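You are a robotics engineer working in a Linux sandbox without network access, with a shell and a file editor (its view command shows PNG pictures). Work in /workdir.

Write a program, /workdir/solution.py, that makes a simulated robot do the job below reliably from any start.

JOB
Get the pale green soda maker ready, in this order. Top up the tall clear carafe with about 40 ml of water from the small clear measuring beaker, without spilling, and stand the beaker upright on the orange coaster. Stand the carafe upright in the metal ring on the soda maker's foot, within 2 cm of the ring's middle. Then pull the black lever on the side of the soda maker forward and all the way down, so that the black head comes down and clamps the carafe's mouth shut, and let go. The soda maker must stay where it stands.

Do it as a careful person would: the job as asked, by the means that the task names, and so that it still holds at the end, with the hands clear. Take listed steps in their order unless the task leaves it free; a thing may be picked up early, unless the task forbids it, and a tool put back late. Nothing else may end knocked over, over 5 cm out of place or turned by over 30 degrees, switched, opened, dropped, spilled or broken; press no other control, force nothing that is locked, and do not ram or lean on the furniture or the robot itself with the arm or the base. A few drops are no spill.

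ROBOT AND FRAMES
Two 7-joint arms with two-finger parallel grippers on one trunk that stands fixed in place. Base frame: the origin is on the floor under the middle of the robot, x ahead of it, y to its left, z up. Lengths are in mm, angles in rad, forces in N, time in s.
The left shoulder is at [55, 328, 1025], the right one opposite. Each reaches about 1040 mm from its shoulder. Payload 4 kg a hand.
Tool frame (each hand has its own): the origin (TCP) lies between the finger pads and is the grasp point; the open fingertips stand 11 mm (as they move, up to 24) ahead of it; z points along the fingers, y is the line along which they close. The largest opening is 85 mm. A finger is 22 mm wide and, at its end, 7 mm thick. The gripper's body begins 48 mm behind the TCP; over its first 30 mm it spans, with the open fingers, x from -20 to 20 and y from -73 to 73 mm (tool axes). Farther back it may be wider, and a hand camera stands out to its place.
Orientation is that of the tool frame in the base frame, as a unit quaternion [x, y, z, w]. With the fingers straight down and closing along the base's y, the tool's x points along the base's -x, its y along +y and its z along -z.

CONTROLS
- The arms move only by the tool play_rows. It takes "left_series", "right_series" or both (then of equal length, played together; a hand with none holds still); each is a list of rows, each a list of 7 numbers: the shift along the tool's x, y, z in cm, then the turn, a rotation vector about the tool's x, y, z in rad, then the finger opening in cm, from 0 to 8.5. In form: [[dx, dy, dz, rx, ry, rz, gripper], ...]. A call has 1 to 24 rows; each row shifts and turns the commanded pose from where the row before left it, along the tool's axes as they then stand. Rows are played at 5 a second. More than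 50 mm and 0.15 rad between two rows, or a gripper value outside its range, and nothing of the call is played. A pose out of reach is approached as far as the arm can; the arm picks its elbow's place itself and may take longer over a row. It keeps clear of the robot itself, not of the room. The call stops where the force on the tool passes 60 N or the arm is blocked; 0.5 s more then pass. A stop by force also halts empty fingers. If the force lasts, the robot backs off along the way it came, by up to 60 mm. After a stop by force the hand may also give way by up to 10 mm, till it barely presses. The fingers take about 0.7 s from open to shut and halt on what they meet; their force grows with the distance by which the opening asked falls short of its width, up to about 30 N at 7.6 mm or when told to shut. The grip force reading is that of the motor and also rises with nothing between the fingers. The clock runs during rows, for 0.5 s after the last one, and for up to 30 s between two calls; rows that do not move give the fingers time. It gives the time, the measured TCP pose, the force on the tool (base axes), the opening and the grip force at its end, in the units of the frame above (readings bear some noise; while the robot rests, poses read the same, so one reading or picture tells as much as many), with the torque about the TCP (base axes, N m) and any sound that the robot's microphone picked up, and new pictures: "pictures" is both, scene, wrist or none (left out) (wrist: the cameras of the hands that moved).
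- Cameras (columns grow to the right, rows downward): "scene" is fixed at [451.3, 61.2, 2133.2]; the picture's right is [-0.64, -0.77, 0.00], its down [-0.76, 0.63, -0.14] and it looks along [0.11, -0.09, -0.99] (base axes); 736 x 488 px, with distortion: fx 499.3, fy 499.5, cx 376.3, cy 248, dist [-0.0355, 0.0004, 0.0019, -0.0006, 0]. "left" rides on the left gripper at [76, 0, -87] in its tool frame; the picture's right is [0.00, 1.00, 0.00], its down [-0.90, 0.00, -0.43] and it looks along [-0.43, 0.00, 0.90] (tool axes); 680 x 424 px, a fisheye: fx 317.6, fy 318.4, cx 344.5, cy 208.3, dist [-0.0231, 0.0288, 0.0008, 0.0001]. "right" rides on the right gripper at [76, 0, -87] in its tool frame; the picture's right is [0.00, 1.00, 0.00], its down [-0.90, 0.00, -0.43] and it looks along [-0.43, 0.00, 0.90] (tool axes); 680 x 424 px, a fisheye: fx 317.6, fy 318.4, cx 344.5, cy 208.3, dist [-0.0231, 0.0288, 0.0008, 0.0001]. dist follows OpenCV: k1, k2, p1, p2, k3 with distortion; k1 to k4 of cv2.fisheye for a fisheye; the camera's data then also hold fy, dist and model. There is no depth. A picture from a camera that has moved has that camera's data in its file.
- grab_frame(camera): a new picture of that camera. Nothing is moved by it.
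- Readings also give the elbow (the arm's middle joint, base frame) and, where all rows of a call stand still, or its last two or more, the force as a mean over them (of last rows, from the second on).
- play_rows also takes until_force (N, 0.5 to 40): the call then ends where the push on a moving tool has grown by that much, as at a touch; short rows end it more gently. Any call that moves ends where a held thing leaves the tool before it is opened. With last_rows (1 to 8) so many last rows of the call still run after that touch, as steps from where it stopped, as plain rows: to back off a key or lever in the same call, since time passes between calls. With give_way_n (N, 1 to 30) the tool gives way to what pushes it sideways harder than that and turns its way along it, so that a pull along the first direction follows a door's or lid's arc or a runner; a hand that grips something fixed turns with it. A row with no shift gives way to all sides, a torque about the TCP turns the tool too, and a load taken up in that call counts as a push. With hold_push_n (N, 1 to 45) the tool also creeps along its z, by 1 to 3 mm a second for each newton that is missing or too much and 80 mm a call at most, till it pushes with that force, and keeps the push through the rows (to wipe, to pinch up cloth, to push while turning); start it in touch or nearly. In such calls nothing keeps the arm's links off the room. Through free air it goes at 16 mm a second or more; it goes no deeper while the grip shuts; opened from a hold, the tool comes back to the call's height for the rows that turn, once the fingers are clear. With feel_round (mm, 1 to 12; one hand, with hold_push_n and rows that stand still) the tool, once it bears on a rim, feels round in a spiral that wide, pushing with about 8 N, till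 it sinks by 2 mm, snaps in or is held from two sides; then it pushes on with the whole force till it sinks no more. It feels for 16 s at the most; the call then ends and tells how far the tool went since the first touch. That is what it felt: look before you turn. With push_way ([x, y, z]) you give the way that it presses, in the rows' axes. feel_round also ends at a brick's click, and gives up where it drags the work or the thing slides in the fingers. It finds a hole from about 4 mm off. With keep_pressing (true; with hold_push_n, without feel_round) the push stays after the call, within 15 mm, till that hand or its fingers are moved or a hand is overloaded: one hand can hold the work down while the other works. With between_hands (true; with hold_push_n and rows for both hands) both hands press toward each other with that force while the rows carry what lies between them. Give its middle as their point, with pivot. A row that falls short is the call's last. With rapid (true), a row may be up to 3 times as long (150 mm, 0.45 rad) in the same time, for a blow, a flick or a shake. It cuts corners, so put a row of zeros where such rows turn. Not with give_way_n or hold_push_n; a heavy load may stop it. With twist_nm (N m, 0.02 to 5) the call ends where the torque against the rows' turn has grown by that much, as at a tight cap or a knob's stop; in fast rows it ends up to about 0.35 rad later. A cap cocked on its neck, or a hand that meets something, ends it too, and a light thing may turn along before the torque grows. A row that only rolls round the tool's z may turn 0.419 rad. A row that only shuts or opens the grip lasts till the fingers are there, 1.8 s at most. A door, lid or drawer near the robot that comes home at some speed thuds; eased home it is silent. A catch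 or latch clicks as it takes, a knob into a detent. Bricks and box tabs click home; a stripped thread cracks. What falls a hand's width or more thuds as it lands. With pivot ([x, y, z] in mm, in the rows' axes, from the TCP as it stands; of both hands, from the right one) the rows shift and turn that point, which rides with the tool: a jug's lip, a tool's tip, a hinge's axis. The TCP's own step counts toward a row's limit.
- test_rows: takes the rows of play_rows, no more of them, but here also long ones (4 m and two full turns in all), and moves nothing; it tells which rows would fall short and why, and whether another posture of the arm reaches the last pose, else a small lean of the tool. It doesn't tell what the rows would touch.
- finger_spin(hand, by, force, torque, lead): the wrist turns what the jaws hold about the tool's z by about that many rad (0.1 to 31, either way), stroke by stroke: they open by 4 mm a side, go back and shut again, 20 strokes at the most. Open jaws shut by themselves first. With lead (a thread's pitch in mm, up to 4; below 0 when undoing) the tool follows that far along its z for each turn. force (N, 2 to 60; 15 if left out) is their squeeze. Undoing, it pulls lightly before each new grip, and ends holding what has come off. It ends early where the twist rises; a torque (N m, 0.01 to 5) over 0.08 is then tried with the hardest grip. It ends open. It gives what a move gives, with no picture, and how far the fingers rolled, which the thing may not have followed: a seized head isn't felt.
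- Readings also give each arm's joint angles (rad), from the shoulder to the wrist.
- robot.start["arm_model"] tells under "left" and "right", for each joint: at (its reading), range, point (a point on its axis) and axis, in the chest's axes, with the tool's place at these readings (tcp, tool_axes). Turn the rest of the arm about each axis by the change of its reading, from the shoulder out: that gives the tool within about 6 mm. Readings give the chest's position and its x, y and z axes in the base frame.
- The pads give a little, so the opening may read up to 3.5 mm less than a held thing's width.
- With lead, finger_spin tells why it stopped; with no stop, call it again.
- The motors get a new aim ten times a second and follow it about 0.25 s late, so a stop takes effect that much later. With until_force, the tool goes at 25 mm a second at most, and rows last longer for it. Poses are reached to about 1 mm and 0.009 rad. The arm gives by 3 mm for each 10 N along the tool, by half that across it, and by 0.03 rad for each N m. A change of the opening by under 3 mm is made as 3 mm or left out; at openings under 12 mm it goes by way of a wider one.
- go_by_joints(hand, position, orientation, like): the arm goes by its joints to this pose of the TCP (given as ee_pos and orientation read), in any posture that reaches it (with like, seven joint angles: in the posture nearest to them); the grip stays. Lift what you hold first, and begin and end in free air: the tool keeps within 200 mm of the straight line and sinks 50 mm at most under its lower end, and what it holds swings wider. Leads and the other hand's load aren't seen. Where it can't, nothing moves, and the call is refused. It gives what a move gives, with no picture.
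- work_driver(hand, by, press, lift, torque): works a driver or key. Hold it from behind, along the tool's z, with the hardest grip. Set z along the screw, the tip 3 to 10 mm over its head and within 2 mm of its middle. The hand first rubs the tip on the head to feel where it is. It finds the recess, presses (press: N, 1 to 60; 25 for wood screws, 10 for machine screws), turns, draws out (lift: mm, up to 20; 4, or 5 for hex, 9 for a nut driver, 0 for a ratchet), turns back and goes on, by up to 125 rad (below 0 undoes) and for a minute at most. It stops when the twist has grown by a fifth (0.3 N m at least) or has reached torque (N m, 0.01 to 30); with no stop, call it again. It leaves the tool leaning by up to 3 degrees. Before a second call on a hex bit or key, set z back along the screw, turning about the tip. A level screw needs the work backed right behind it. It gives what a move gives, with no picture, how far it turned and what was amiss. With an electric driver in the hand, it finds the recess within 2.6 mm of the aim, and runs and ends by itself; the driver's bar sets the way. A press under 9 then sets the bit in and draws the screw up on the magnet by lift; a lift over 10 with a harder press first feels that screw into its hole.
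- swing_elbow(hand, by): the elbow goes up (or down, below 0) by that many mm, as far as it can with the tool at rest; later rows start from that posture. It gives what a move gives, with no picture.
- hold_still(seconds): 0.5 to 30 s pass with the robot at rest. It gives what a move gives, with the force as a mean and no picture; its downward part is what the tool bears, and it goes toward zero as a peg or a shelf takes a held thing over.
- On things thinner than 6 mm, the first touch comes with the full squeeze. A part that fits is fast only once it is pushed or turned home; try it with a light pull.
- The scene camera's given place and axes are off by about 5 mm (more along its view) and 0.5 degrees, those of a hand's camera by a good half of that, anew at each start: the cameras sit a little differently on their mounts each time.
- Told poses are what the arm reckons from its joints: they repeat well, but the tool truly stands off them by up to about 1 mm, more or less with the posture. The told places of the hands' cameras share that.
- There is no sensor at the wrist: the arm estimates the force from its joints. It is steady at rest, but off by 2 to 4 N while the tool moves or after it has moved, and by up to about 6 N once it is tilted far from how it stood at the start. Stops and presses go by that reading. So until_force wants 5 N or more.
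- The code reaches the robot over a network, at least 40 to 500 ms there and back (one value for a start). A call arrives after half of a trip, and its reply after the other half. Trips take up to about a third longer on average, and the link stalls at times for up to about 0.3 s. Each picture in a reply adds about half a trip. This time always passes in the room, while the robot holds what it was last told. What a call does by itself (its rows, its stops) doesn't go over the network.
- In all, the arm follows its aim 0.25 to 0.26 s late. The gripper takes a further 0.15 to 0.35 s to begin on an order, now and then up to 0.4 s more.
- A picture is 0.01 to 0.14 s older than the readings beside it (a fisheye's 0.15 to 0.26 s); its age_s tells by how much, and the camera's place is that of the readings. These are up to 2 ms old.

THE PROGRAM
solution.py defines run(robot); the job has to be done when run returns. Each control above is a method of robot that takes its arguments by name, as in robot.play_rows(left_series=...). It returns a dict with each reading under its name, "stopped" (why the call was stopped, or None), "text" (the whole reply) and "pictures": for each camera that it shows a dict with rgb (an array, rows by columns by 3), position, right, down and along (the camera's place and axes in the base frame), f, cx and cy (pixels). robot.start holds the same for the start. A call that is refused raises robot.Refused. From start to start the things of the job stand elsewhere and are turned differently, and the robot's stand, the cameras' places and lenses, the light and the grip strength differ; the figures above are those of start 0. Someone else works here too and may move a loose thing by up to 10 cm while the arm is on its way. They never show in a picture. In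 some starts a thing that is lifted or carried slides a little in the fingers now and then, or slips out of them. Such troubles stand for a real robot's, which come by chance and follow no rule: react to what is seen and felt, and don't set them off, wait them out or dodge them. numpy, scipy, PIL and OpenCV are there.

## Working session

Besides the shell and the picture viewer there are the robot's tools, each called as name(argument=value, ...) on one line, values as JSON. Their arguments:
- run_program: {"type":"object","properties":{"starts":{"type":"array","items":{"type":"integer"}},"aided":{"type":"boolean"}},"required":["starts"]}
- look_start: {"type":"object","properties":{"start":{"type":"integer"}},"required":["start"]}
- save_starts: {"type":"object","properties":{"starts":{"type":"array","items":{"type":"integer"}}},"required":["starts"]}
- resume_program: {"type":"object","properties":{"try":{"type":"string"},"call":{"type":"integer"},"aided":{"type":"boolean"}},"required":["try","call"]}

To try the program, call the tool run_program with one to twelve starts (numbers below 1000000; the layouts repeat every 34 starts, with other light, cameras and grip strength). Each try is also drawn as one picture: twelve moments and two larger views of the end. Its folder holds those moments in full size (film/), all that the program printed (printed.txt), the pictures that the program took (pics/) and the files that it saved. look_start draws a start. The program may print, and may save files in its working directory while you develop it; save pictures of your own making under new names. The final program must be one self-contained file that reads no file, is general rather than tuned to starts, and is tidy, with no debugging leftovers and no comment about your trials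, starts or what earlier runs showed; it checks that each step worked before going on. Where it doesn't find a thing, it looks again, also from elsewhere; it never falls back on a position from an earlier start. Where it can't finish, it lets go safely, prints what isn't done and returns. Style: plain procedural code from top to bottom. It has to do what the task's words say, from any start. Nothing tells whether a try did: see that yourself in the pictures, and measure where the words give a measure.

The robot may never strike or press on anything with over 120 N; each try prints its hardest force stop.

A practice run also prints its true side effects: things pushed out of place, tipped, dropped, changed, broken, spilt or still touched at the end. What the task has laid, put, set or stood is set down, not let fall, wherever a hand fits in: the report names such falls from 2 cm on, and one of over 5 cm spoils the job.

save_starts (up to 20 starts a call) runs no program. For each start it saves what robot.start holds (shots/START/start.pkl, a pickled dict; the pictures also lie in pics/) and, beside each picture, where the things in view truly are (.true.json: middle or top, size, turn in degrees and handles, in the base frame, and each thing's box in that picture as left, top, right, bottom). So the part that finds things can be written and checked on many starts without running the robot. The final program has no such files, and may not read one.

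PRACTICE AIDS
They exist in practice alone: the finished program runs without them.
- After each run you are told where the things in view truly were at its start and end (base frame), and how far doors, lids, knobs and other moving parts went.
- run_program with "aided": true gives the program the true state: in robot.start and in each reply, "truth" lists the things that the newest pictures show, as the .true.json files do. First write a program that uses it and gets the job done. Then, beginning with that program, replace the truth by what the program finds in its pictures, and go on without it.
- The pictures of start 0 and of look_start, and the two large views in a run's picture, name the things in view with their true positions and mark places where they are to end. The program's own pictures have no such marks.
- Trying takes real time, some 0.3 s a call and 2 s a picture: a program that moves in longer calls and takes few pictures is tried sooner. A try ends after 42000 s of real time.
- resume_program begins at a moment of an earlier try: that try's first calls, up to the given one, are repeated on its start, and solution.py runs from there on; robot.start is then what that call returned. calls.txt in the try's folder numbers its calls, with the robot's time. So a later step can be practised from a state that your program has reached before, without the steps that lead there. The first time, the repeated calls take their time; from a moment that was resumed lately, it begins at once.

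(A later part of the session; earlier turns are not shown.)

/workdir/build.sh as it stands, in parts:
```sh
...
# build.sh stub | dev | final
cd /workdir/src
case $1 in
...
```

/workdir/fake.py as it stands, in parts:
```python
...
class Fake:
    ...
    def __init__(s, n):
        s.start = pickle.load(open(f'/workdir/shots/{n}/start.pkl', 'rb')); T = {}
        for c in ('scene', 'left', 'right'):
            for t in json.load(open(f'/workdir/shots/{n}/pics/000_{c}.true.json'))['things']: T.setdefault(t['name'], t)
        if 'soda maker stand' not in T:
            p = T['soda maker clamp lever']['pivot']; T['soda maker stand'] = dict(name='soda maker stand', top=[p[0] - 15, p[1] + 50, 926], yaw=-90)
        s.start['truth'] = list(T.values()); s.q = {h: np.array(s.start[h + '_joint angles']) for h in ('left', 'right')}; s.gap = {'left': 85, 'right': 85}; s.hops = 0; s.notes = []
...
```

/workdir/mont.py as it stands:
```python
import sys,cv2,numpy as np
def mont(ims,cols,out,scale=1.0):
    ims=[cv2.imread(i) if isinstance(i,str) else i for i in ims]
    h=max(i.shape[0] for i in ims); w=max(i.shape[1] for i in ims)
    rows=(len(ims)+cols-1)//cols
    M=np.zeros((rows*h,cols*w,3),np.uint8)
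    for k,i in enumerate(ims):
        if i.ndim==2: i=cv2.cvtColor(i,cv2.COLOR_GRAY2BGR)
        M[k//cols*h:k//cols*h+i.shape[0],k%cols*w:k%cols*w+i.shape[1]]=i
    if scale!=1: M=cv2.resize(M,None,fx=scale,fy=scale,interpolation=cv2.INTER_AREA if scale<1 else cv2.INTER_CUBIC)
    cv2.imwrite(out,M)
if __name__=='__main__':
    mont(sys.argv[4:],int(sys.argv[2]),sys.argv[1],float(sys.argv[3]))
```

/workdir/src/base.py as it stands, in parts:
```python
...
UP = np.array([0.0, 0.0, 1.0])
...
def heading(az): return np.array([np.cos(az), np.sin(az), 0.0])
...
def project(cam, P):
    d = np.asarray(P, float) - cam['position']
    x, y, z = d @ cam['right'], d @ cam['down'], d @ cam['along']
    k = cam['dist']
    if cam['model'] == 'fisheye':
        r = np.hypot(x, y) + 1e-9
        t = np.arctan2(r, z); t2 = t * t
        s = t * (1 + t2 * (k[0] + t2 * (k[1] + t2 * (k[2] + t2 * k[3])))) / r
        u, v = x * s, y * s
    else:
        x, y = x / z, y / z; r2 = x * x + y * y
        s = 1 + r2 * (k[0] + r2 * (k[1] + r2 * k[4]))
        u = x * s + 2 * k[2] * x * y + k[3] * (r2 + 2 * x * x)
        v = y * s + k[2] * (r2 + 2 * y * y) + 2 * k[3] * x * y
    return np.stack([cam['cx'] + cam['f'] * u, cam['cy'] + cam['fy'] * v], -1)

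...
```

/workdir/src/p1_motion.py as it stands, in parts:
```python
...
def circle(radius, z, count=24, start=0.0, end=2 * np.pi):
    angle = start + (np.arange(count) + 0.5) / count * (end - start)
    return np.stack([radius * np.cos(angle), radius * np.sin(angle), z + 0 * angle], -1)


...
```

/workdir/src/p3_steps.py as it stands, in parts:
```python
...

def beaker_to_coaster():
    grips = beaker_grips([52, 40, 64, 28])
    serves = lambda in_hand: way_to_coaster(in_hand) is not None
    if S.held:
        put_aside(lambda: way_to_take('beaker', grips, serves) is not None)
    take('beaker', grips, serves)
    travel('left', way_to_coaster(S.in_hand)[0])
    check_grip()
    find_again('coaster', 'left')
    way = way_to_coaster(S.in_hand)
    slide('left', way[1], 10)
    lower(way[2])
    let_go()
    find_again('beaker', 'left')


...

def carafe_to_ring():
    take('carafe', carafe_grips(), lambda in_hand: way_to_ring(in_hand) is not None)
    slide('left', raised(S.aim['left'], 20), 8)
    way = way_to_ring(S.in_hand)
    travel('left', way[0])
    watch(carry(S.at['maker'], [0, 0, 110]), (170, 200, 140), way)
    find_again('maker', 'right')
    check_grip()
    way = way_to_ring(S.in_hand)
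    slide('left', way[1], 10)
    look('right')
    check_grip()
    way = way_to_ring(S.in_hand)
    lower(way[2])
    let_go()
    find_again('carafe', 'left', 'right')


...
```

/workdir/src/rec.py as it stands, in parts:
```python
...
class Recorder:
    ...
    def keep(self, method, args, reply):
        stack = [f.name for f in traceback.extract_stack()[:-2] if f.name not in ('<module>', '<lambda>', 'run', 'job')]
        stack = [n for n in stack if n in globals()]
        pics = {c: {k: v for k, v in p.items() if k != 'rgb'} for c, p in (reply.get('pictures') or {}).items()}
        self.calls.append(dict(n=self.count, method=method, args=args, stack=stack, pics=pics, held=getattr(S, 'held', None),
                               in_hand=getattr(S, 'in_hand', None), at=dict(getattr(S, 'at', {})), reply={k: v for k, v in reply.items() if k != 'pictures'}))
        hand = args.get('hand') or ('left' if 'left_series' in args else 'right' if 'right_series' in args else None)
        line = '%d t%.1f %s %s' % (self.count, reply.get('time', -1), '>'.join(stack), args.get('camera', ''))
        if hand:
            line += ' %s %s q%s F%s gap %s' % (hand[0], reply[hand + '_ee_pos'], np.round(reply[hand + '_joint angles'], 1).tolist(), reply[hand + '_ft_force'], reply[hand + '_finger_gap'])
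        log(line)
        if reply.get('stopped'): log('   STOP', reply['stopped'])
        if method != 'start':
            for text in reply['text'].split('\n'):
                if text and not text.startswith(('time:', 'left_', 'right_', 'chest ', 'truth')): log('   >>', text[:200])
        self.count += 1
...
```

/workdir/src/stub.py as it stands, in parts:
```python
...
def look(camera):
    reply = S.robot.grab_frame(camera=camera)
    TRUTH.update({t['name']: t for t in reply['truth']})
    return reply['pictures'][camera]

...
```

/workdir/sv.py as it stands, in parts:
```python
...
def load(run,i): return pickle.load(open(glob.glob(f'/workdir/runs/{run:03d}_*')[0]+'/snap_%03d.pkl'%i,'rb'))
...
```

```bash
cd /workdir && cat > rv.py <<'E'
"""Loads recorded runs."""
import sys, pickle, glob, cv2, numpy as np
from mont import mont
def folder(run, start): return f'/workdir/runs/{run:03d}_start{start}'
def calls(run, start): return pickle.load(open(folder(run, start) + '/calls.pkl', 'rb'))
def pictures(run, start):
    out = []
    for c in calls(run, start):
        for cam, p in c['pics'].items():
            p = dict(p, cam=cam, n=c['n'], stack=c['stack'], call=c, file=folder(run, start) + '/pics/%03d_%s.png' % (c['n'], cam))
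            out.append(p)
    return out
def rgb(p):
    p['rgb'] = np.ascontiguousarray(cv2.imread(p['file'])[..., ::-1]); return p
def bgr(p, g=1.0):
    im = cv2.imread(p['file'])
    return im if g == 1 else (255 * (im / 255.) ** g).astype(np.uint8)
def label(im, text): cv2.putText(im, text, (5, 15), 0, 0.5, (0, 255, 255), 1); return im
if __name__ == '__main__':
    run, start, cols = map(int, sys.argv[1:4]); P = {p['n']: p for p in pictures(run, start)}
    mont([label(bgr(P[int(n)]), n + ' ' + '>'.join(P[int(n)]['stack'])) for n in sys.argv[4:]], cols, 'v/a.png')
E
cut -c1-170 runs/009_start8/log.txt | sed -n '19,200p' | sed 's/beaker_to_coaster/b2c/; s/carafe_to_ring/c2r/; s/q\[[^]]*\]//'
```

```text
14 t54.6 survey>hop>hop  l [421.5, 120.9, 1222.2]  F[1.6, 0.4, -1.9] gap 85.1
15 t-1.0 survey>look left
   >> taken
16 t58.1 survey>hop>hop  l [465.5, 175.0, 1189.6]  F[0.9, -0.8, -2.0] gap 85.1
17 t61.3 survey>hop>hop  l [523.1, 188.7, 1224.0]  F[-0.3, -0.5, -2.8] gap 85.1
18 t-1.0 survey>look left
   >> taken
19 t-1.0 survey>look scene
   >> taken
20 t63.6 top_up>take>set_fingers>play  l [522.9, 188.6, 1224.1]  F[-0.2, -0.3, -2.7] gap 70.4
   >> left joints allow a turn about the tool's z of: [2.618, -3.491]
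21 t66.9 top_up>take>travel>hop  l [600.1, 214.8, 1054.0]  F[0.3, -0.9, -1.3] gap 70.4
22 t-1.0 top_up>take>find_again>look left
   >> taken
find beaker moved 0.0
23 t68.0 top_up>take>slide>play  l [600.1, 215.2, 1045.8]  F[0.0, -1.5, -0.3] gap 70.4
   >> left joints allow a turn about the tool's z of: [3.84, -2.967]
24 t72.1 top_up>take>slide>play  l [600.3, 215.2, 959.2]  F[0.3, -1.1, -0.9] gap 70.4
   >> left joints allow a turn about the tool's z of: [4.014, -3.316]
25 t74.3 top_up>take>set_fingers>play  l [600.3, 215.2, 959.3]  F[0.0, -0.6, -1.0] gap 49.6
   >> left joints allow a turn about the tool's z of: [4.014, -3.316]
26 t75.8 top_up>take>slide>play  l [600.3, 215.3, 984.7]  F[1.9, -0.7, -2.7] gap 49.6
   >> left joints allow a turn about the tool's z of: [4.014, -3.142]
27 t-1.0 top_up>take>check_grip>look left
   >> taken
grip beaker off [-0.2 -0.3  0.3] tilt 0
28 t78.9 top_up>lift>slide>play  l [599.9, 215.0, 1128.4]  F[1.3, -2.0, -1.8] gap 49.6
   >> left joints allow a turn about the tool's z of: [3.665, -2.793]
29 t83.8 top_up>watch>travel>hop  r [531.7, -58.6, 1090.8]  F[0.0, -2.0, -0.3] gap 85.1
30 t-1.0 top_up>find_again>look right
   >> taken
find carafe moved 0.0
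31 t87.7 top_up>travel>hop  l [509.5, 128.2, 1195.5]  F[0.3, -1.3, -2.5] gap 49.6
32 t89.8 top_up>travel>hop  l [665.9, 29.9, 1183.2]  F[0.0, -0.1, -2.2] gap 49.6
33 t-1.0 top_up>check_grip>look left
   >> taken
34 t-1.0 top_up>find_again>look right
   >> taken
find carafe moved 0.0
35 t92.2 top_up>slide>play  l [665.9, 30.5, 1135.9]  F[0.8, -0.3, -2.9] gap 49.6
   >> left joints allow a turn about the tool's z of: [3.316, -3.316]
36 t-1.0 top_up>look right
   >> taken
37 t97.3 top_up>play  l [666.1, 30.1, 1135.2]  F[-0.6, -0.3, -2.1] gap 49.6
   >> left joints allow a turn about the tool's z of: [3.316, -3.316]
38 t99.8 top_up>slide>play  l [665.7, 30.5, 1183.9]  F[1.0, 0.7, -3.3] gap 49.6
   >> left joints allow a turn about the tool's z of: [3.142, -3.142]
39 t101.4 top_up 
40 t-1.0 top_up>look right
   >> taken
41 t-1.0 top_up>check_grip>look left
   >> taken
42 t106.7 top_up>travel>hop  r [375.4, -227.1, 1232.2]  F[-0.4, -0.5, 0.6] gap 85.1
43 t111.6 b2c>put_aside>travel>hop  l [503.9, 169.2, 1212.0]  F[1.9, -0.7, -2.6] gap 49.6
44 t112.8 b2c>put_aside>travel>hop  l [482.0, 215.3, 1226.2]  F[0.6, -0.5, -1.6] gap 49.6
45 t114.7 b2c>put_aside>travel>hop  l [451.1, 256.7, 1177.5]  F[2.2, -1.0, -1.2] gap 49.6
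46 t116.5 b2c>put_aside>travel>hop  l [600.6, 215.0, 1054.0]  F[0.0, -0.4, -0.6] gap 49.6
47 t118.2 b2c>put_aside>slide>play  l [600.4, 215.0, 984.3]  F[0.2, -0.8, -1.1] gap 49.6
   >> left joints allow a turn about the tool's z of: [3.84, -3.316]
48 t119.5 b2c>put_aside>lower>slide>play  l [600.3, 215.1, 971.3]  F[0.8, -0.6, -0.9] gap 49.6
   >> left joints allow a turn about the tool's z of: [3.84, -3.316]
49 t121.7 b2c>put_aside>lower>slide>play  l [600.4, 215.2, 959.0]  F[1.0, -1.1, -0.5] gap 49.6
   STOP stopped in row 8 (left hand): the force on the tool changed by as much as was asked; the commanded pose now lies on the row's line, as far along as the tool got
   >> left joints allow a turn about the tool's z of: [3.84, -3.491]
   >> stopped in row 8 (left hand): the force on the tool changed by as much as was asked; the commanded pose now lies on the row's line, as far along as the tool got
50 t123.1 b2c>put_aside>let_go>set_fingers>play  l [600.5, 215.2, 959.0]  F[1.5, -1.2, -0.8] gap 70.4
   >> left joints allow a turn about the tool's z of: [3.84, -3.491]
51 t125.4 b2c>put_aside>let_go>slide>play  l [600.0, 215.0, 1053.7]  F[1.8, -0.2, -1.3] gap 70.4
   >> left joints allow a turn about the tool's z of: [3.665, -3.142]
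52 t126.7 b2c>take>set_fingers>play  l [600.1, 215.0, 1054.0]  F[1.4, -0.7, -1.0] gap 70.4
   >> left joints allow a turn about the tool's z of: [3.665, -3.142]
53 t130.7 b2c>take>travel>hop  l [574.3, 215.4, 1045.4]  F[1.9, 0.5, -2.3] gap 70.4
54 t-1.0 b2c>take>find_again>look left
   >> taken
find beaker moved 0.6
55 t131.9 b2c>take>slide>play  l [575.1, 215.1, 1038.1]  F[1.2, -0.8, -1.0] gap 70.4
   >> left joints allow a turn about the tool's z of: [4.363, -3.84]
56 t135.8 b2c>take>slide>play  l [600.1, 215.0, 959.5]  F[1.9, -0.9, -1.5] gap 70.4
   >> left joints allow a turn about the tool's z of: [4.538, -4.014]
57 t138.0 b2c>take>set_fingers>play  l [600.0, 215.4, 960.3]  F[1.9, -0.9, -1.4] gap 49.3
   >> left joints allow a turn about the tool's z of: [4.538, -4.014]
58 t139.6 b2c>take>slide>play  l [600.3, 215.2, 984.5]  F[1.7, -0.2, -2.6] gap 49.3
   >> left joints allow a turn about the tool's z of: [4.363, -3.84]
59 t-1.0 b2c>take>check_grip>look left
   >> taken
grip beaker off [ 0.7 -0.2 -1.5] tilt 0
60 t142.3 b2c>travel>hop  l [760.2, 160.4, 996.6]  F[0.8, -0.8, -2.4] gap 49.3
61 t-1.0 b2c>check_grip>look left
   >> taken
grip beaker off [ 0.6 -0.4 -0.6] tilt 0
62 t-1.0 b2c>find_again>look left
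   >> taken
find coaster moved 0.0
63 t145.2 b2c>slide>play  l [830.2, 161.3, 990.3]  F[1.4, 0.2, -1.6] gap 49.3
   >> left joints allow a turn about the tool's z of: [3.84, -3.316]
64 t146.4 b2c>lower>slide>play  l [829.7, 160.5, 976.7]  F[1.7, -0.1, -2.2] gap 49.3
   >> left joints allow a turn about the tool's z of: [3.84, -3.316]
65 t148.6 b2c>lower>slide>play  l [829.8, 160.6, 965.8]  F[0.8, -0.9, -0.5] gap 49.3
   STOP stopped in row 7 (left hand): the force on the tool changed by as much as was asked; the commanded pose now lies on the row's line, as far along as the tool got
   >> left joints allow a turn about the tool's z of: [4.014, -3.316]
   >> stopped in row 7 (left hand): the force on the tool changed by as much as was asked; the commanded pose now lies on the row's line, as far along as the tool got
66 t150.2 b2c>let_go>set_fingers>play  l [829.8, 160.6, 965.8]  F[1.0, -1.0, -1.1] gap 70.1
   >> left joints allow a turn about the tool's z of: [4.014, -3.316]
67 t152.5 b2c>let_go>slide>play  l [803.7, 161.1, 1052.4]  F[1.9, -0.1, -1.7] gap 70.1
   >> left joints allow a turn about the tool's z of: [3.84, -3.316]
68 t-1.0 b2c>find_again>look left
   >> taken
find beaker moved 0.6
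69 t154.3 c2r>take>set_fingers>play  l [803.9, 161.3, 1052.1]  F[1.8, -0.1, -1.4] gap 85.1
   >> left joints allow a turn about the tool's z of: [3.84, -3.316]
70 t157.7 c2r>take>travel>hop  l [692.7, 104.0, 1155.6]  F[1.4, 0.8, -1.5] gap 85.1
71 t160.3 c2r>take>travel>hop  l [641.2, 39.9, 1159.0]  F[0.8, 0.5, -1.8] gap 85.1
72 t163.0 c2r>take>travel>hop  l [585.0, 65.1, 1145.5]  F[1.7, 0.4, -1.6] gap 85.1
73 t-1.0 c2r>take>find_again>look left
   >> taken
find carafe moved 0.0
74 t164.1 c2r>take>slide>play  l [585.1, 64.6, 1138.3]  F[1.4, 1.8, -1.5] gap 85.1
   >> left joints allow a turn about the tool's z of: [5.934, -5.411]
75 t167.6 c2r>take>slide>play  l [624.7, 51.5, 1086.4]  F[1.3, 2.1, -2.1] gap 85.1
   >> left joints allow a turn about the tool's z of: [5.934, -6.109]
76 t169.8 c2r>take>set_fingers>play  l [624.5, 51.6, 1086.6]  F[1.5, 2.1, -0.1] gap 55.7
   >> left joints allow a turn about the tool's z of: [5.934, -6.109]
77 t171.2 c2r>take>slide>play  l [624.3, 50.5, 1111.5]  F[1.1, 0.7, -7.6] gap 55.7
   >> left joints allow a turn about the tool's z of: [5.934, -6.109]
78 t-1.0 c2r>take>check_grip>look left
   >> taken
grip carafe off [ 0.1 -0.8  0.5] tilt 0
79 t172.8 c2r>slide>play  l [624.7, 51.1, 1131.9]  F[1.8, 0.2, -7.6] gap 55.7
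   >> left joints allow a turn about the tool's z of: [5.934, -6.109]
80 t175.1 c2r>travel>hop  l [683.7, 22.6, 1135.3]  F[2.3, 1.2, -6.9] gap 55.7
81 t178.2 c2r>watch>travel>hop>hop  r [566.0, -160.2, 1327.2]  F[0.3, 0.9, 1.8] gap 85.1
82 t181.2 c2r>watch>travel>hop>hop  r [692.1, -145.0, 1101.1]  F[1.3, -0.8, 1.1] gap 85.1
83 t-1.0 c2r>find_again>look right
   >> taken
find maker moved 0.0
84 t-1.0 c2r>check_grip>look left
   >> taken
grip carafe off [-0.1 -1.  -0. ] tilt 0
85 t185.1 c2r>slide>play  l [804.7, -9.8, 1129.2]  F[0.9, 0.2, -7.3] gap 55.7
   >> left joints allow a turn about the tool's z of: [6.109, -5.934]
86 t-1.0 c2r>look right
   >> taken
87 t-1.0 c2r>check_grip>look left
   >> taken
grip carafe off [-0.2 -0.4 -0.2] tilt 0
88 t187.1 c2r>lower>slide>play  l [804.3, -9.9, 1114.9]  F[0.8, 1.0, -6.7] gap 55.7
   >> left joints allow a turn about the tool's z of: [6.283, -5.934]
89 t189.4 c2r>lower>slide>play  l [805.2, -9.8, 1102.3]  F[1.2, 1.4, -3.5] gap 55.7
   STOP stopped in row 8 (left hand): the force on the tool changed by as much as was asked; the commanded pose now lies on the row's line, as far along as the tool got
   >> left joints allow a turn about the tool's z of: [6.283, -5.934]
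   >> stopped in row 8 (left hand): the force on the tool changed by as much as was asked; the commanded pose now lies on the row's line, as far along as the tool got
90 t191.0 c2r>let_go>set_fingers>play  l [805.2, -9.8, 1102.3]  F[-0.1, 1.1, -1.8] gap 84.8
   >> left joints allow a turn about the tool's z of: [6.283, -5.934]
91 t193.9 c2r>let_go>slide>play  l [765.2, 0.6, 1161.1]  F[1.1, 0.7, -1.7] gap 84.8
   >> left joints allow a turn about the tool's z of: [6.109, -5.934]
92 t-1.0 c2r>find_again>look left
   >> taken
93 t-1.0 c2r>find_again>look right
   >> taken
find carafe moved 1.4
94 t195.8 clamp>travel>hop  l [758.6, 6.5, 1168.0]  F[0.0, 1.1, -2.8] gap 84.8
95 t197.7 clamp>travel>hop  l [702.5, 61.8, 1169.5]  F[1.0, 0.4, -1.9] gap 84.8
96 t199.7 clamp>travel>hop  l [631.6, 94.5, 1165.7]  F[1.5, 0.6, -0.6] gap 84.8
97 t201.6 clamp>set_fingers>play  r [691.7, -144.6, 1101.4]  F[-0.3, 0.7, 0.0] gap 36.5
   >> right joints allow a turn about the tool's z of: [2.443, -3.84]
98 t204.5 clamp>travel>hop  r [689.9, -71.7, 1129.6]  F[0.4, -1.2, 0.9] gap 36.5
99 t206.8 clamp>travel>hop  r [704.2, -48.7, 1239.0]  F[-0.6, 0.0, 1.2] gap 36.5
100 t209.2 clamp>travel>hop  r [709.2, -46.1, 1324.6]  F[1.2, 0.8, 0.7] gap 36.5
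101 t210.8 clamp>travel>hop  r [751.6, -66.2, 1332.6]  F[1.2, 0.8, 1.0] gap 36.5
102 t-1.0 clamp>find_again>look left
   >> taken
103 t-1.0 clamp>find_again>look right
   >> taken
find maker moved 0.0
104 t214.7 clamp>slide>play  r [815.8, -66.1, 1309.5]  F[0.3, 1.9, 0.5] gap 36.5
   >> right joints allow a turn about the tool's z of: [2.967, -4.014]
105 t216.4 clamp>set_fingers>play  r [815.2, -64.0, 1309.8]  F[1.4, 5.4, 0.3] gap 13.6
   >> right joints allow a turn about the tool's z of: [2.967, -4.014]
106 t217.8 clamp>play  r [802.7, -65.3, 1307.6]  F[2.6, 4.7, 0.8] gap 13.6
   >> right joints allow a turn about the tool's z of: [3.316, -4.538]
107 t-1.0 clamp>look left
   >> taken
```

```bash
cd /workdir && sed -i "s/'chest ', 'truth'))/'chest ', 'truth', 'taken', 'left joints', 'right joints', 'stopped in'))/; s/log('   STOP', reply\['stopped'\])/log('   STOP', reply['stopped'][:110])/" src/rec.py && python - <<'E'
from rv import *
ims=[]
for s in (2,5,8):
    P=[p for p in pictures(9,s) if p['stack'][:1]==['top_up'] and p['cam']=='right']
    ims+=[label(bgr(p,0.8),f"{s} {p['n']}") for p in (P[0],P[2],P[3])]
mont(ims,3,'v/a.png')
E
```

```text
[ WARN:0@0.035] global loadsave.cpp:275 findDecoder imread_('/workdir/runs/009_start2/pics/030_right.png'): can't open/read file: check file path/integrity
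Traceback (most recent call last):
  File "<stdin>", line 5, in <module>
  File "/workdir/rv.py", line 17, in bgr
    return im if g == 1 else (255 * (im / 255.) ** g).astype(np.uint8)
                                     ~~~^~~~~~
TypeError: unsupported operand type(s) for /: 'NoneType' and 'float'
```

View /workdir/v/a.png

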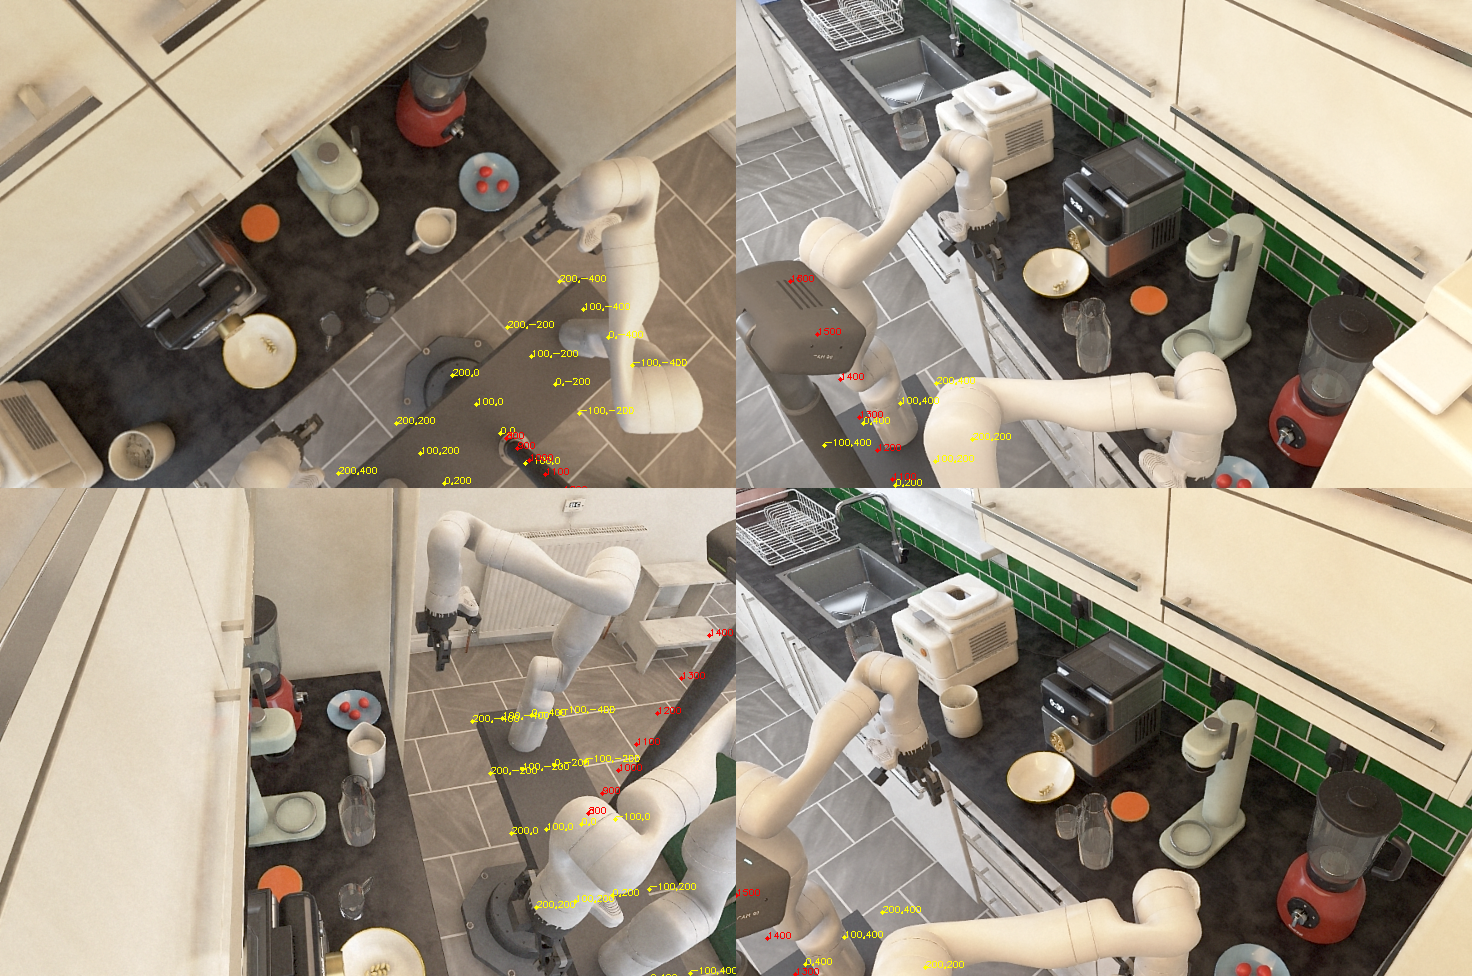

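```bash
cd /workdir && ls runs/009_start2/pics | grep png | tr '\n' ' '; python - <<'E'
from rv import *
print([(p['n'],p['cam']) for p in pictures(9,2)])
E
```

```text
000_left.png 000_right.png 000_scene.png 006_right.png 009_right.png 012_right.png 017_left.png 022_left.png 026_left.png 027_scene.png 031_left.png 037_left.png 041_right.png 045_left.png 046_right.png 049_right.png 054_right.png 055_left.png 071_left.png 077_left.png 082_left.png 083_left.png 090_left.png 095_left.png 100_left.png 106_right.png 107_left.png 109_right.png 110_left.png 116_left.png 117_right.png 127_left.png 128_right.png 133_left.png 135_left.png 137_left.png 139_left.png 141_left.png 143_left.png 145_left.png 148_left.png 150_left.png 153_right.png 154_left.png [(0, 'scene'), (0, 'right'), (0, 'left'), (4, 'right'), (6, 'right'), (8, 'right'), (12, 'left'), (15, 'left'), (18, 'left'), (19, 'scene'), (22, 'left'), (27, 'left'), (30, 'right'), (33, 'left'), (34, 'right'), (36, 'right'), (40, 'right'), (41, 'left'), (53, 'left'), (58, 'left'), (62, 'left'), (63, 'left'), (69, 'left'), (73, 'left'), (78, 'left'), (83, 'right'), (84, 'left'), (86, 'right'), (87, 'left'), (92, 'left'), (93, 'right'), (102, 'left'), (103, 'right'), (107, 'left'), (109, 'left'), (111, 'left'), (113, 'left'), (115, 'left'), (117, 'left'), (119, 'left'), (121, 'left'), (123, 'left'), (126, 'right'), (127, 'left')]
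```

```bash
cd /workdir && python - <<'E'
s=open('rv.py').read()
s=s.replace('''    out = []
''','''    out = []; files = {cam: sorted(glob.glob(folder(run, start) + '/pics/*_%s.png' % cam)) for cam in ('left', 'right', 'scene')}
''').replace("file=folder(run, start) + '/pics/%03d_%s.png' % (c['n'], cam))","file=files[cam].pop(0))")
open('rv.py','w').write(s)
from rv import *
ims=[]
for s in (2,5,8):
    P=[p for p in pictures(9,s) if p['stack'][:1]==['top_up'] and p['cam']=='right']
    ims+=[label(bgr(p,0.8),f"{s} {p['n']}") for p in (P[0],P[2],P[3])]
mont(ims,3,'v/a.png')
E
```

```text
(no output)
```

View /workdir/v/a.png

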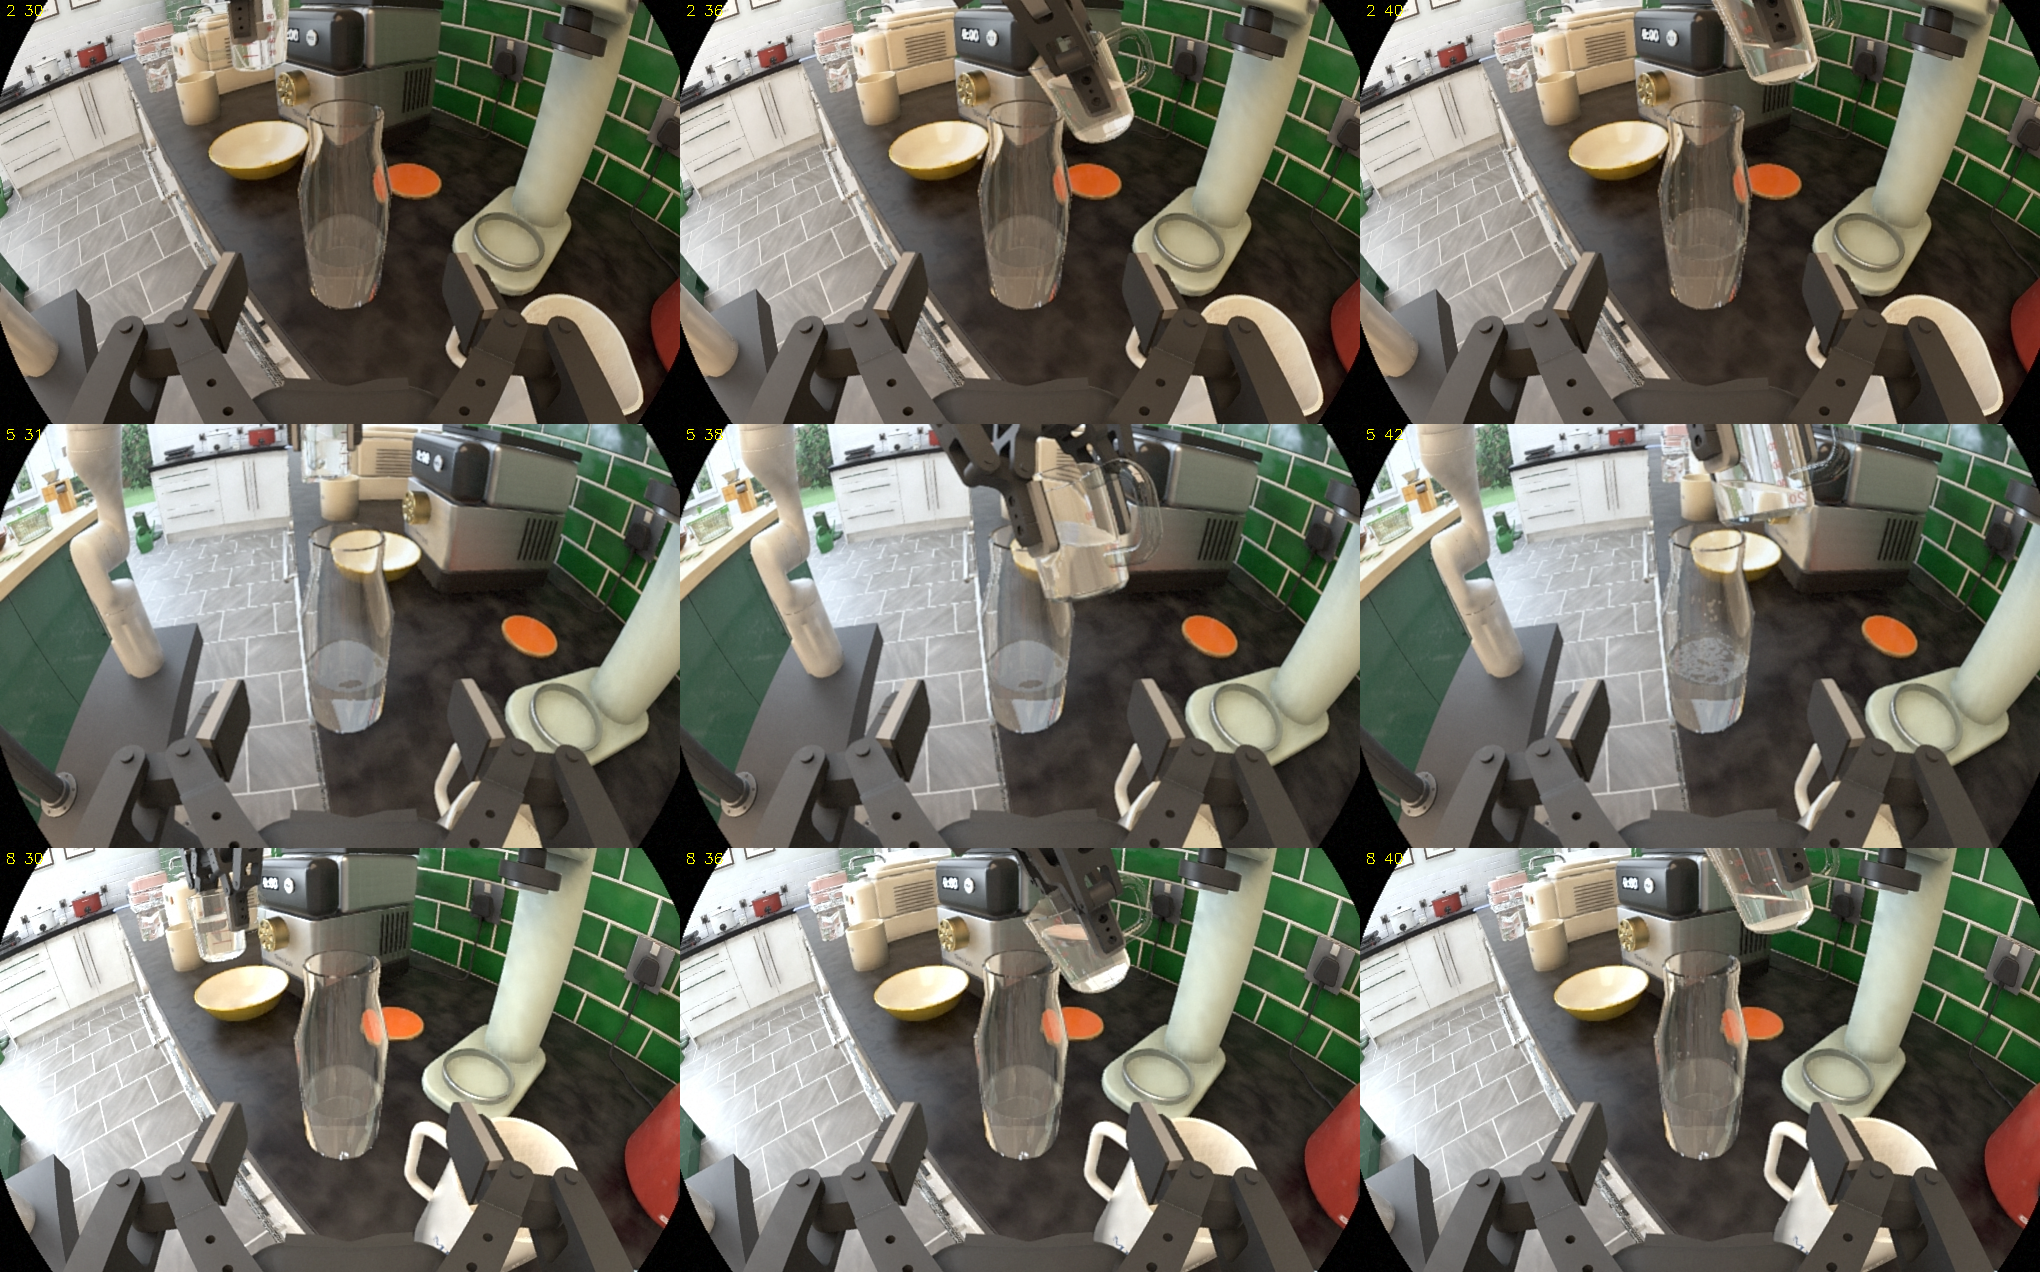

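```bash
cd /workdir && cat > rect.py <<'E'
import sys; sys.path.insert(0,'/workdir/src')
from base import project, rays, heading, UP
from rv import *
def rect(p,o,ex,ey,xr,yr,s=5,g=0.7,tick=10):
    xs=np.arange(xr[0],xr[1],1/s); ys=np.arange(yr[1],yr[0],-1/s)
    P=np.array(o,float)+xs[None,:,None]*np.array(ex)+ys[:,None,None]*np.array(ey)
    uv=project(p,P).astype(np.float32)
    im=cv2.remap(bgr(p,g),uv[...,0],uv[...,1],cv2.INTER_CUBIC)
    for x in range(int(np.ceil(xr[0]/tick))*tick,int(xr[1]),tick):
        cv2.putText(im,str(x),(int((x-xr[0])*s)-8,im.shape[0]-4),0,0.35,(0,255,255),1)
        for y in range(int(np.ceil(yr[0]/tick))*tick,int(yr[1]),tick):
            cv2.circle(im,(int((x-xr[0])*s),int((yr[1]-y)*s)),1,(0,255,255),-1)
    for y in range(int(np.ceil(yr[0]/tick))*tick,int(yr[1]),tick):
        cv2.putText(im,str(y),(0,int((yr[1]-y)*s)+4),0,0.35,(0,255,255),1)
    return im
def facing(p,o,xr,yr,**k):
    d=np.array(o,float)-p['position']; az=np.arctan2(d[1],d[0])
    return rect(p,o,heading(az-np.pi/2),UP,xr,yr,**k)
def crop(p,P,half,s=3,g=0.7):
    u=project(p,P); im=cv2.getRectSubPix(bgr(p,g),(2*half[0],2*half[1]),(float(u[0]),float(u[1])))
    return cv2.resize(im,None,fx=s,fy=s,interpolation=cv2.INTER_CUBIC)
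E
python - <<'E'
from rect import *
from scipy.spatial.transform import Rotation
ims=[]
for s in (2,5,8):
    A=pictures(9,s)
    P=[p for p in A if p['stack'][:1]==['top_up'] and p['cam']=='right']
    c=P[0]['call']['at']['carafe'][:3,3]
    ims+=[crop(p,c+[0,0,70],(55,70),g=0.6) for p in (P[0],P[3])]
    L=[p for p in A if p['cam']=='left' and p['stack'][:1] in (['top_up'],['beaker_to_coaster'])]
    for p in (L[0],L[4]):
        ims.append(crop(p,p['call']['at']['beaker'][:3,3]+[0,0,35],(55,70),g=0.7))
    for p in (L[1],L[3]):
        ims.append(cv2.resize(bgr(p,0.7)[185:424,255:443],(330,420),interpolation=cv2.INTER_CUBIC))
mont(ims,6,'v/a.png')
E
```

```text
(no output)
```

View /workdir/v/a.png

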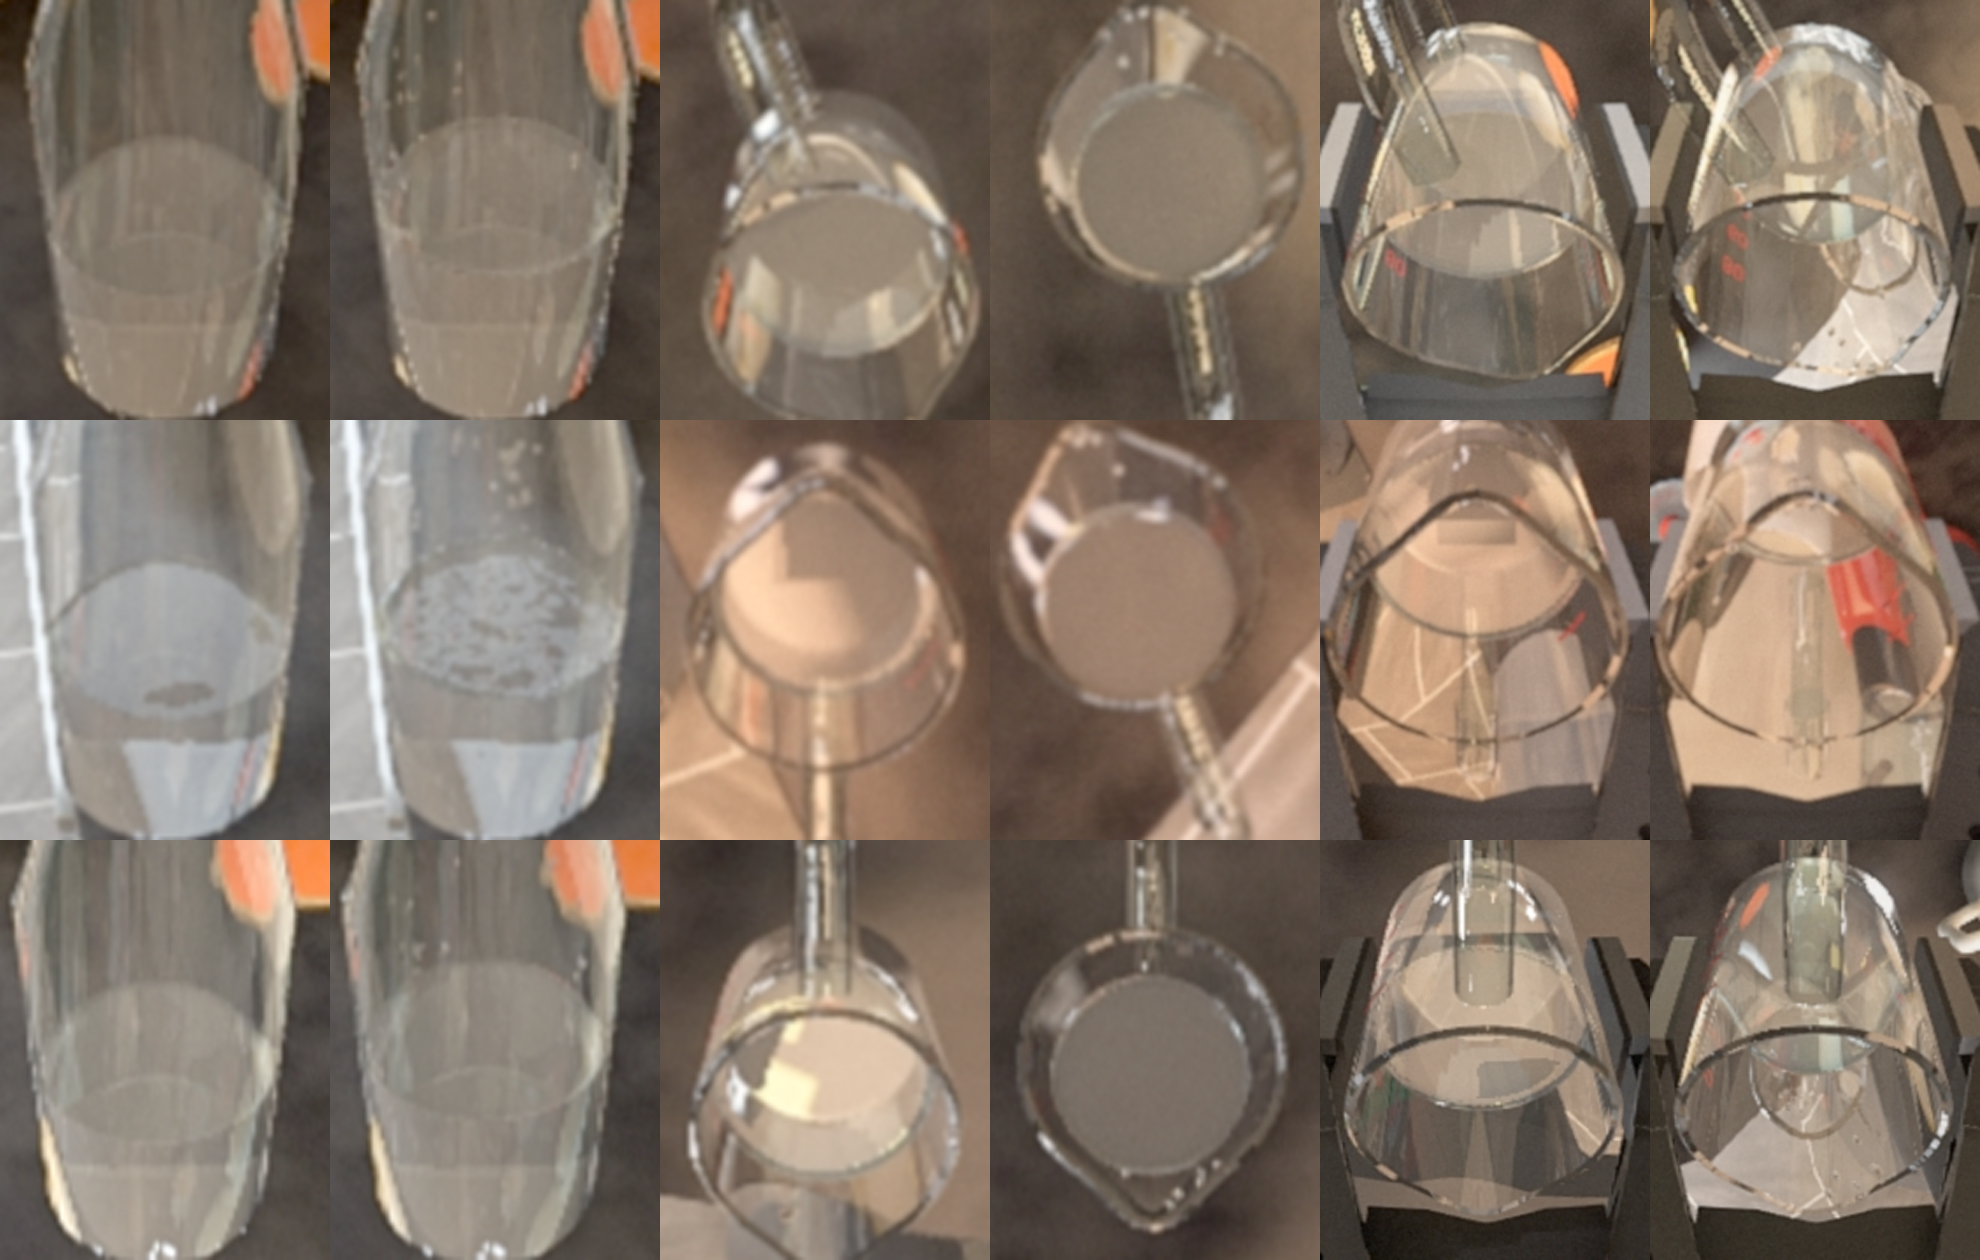

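```bash
cd /workdir && cat > lev.py <<'E'
from rv import *
run=int(sys.argv[1])
for s in map(int,sys.argv[2:]):
    out=[]; f0=None
    for c in calls(run,s):
        if c['stack'][:1]!=['clamp']: continue
        r=c['reply']
        if 'right_series' in c['args'] and r['right_finger_gap']<20:
            out.append('F%s%s'%(np.round(r['right_ft_force']).astype(int).tolist(),'*' if r['stopped'] else ''))
        for t in r.get('truth',[]) if c['method']=='grab_frame' else []:
            if t['name']=='soda maker clamp lever': out.append('%.0f(%d,%d)'%(t['now'],*t['pivot'][:2]))
    print(s,' '.join(out).replace(', ',','))
E
python lev.py 9 2 5 8
```

```text
2 0(770,-110) 0(770,-110) F[2,-4,-4] F[8,-3,-4] 10(770,-110) F[4,-5,-3] 20(770,-110) F[6,-5,-4] 30(770,-110) F[3,-6,-4] 40(770,-110) F[10,-4,-1] 46(769,-111) F[10,-4,2] 55(768,-111) F[9,-2,4] 65(768,-111) F[7,-4,5] 74(768,-111) F[4,-3,10] 85(768,-111) 85(768,-111) 85(768,-111)
5 0(720,-110) 0(720,-110) F[2,0,1] F[2,1,1] 10(720,-110) F[3,-1,3] 20(720,-110) F[2,-2,2] 30(720,-110) F[2,-1,4] 40(720,-110) F[5,-1,7] 48(720,-110) F[7,0,8] 58(720,-110) F[2,0,10] 68(720,-110) F[4,0,11] 78(720,-110) F[2,-1,5]* 85(720,-110) 85(720,-110) 85(720,-110)
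8 0(820,-60) 0(820,-60) F[1,5,0] F[3,5,1] 9(820,-61) F[0,2,1] 19(820,-62) F[-1,1,2] 28(820,-62) F[0,0,2] 38(820,-62) F[6,1,6] 45(820,-62) F[8,2,8] 53(819,-62) F[6,1,9] 61(819,-62) F[2,2,9] 70(819,-62) F[-4,0,11] 82(819,-62) 82(819,-62) 82(819,-62)
```

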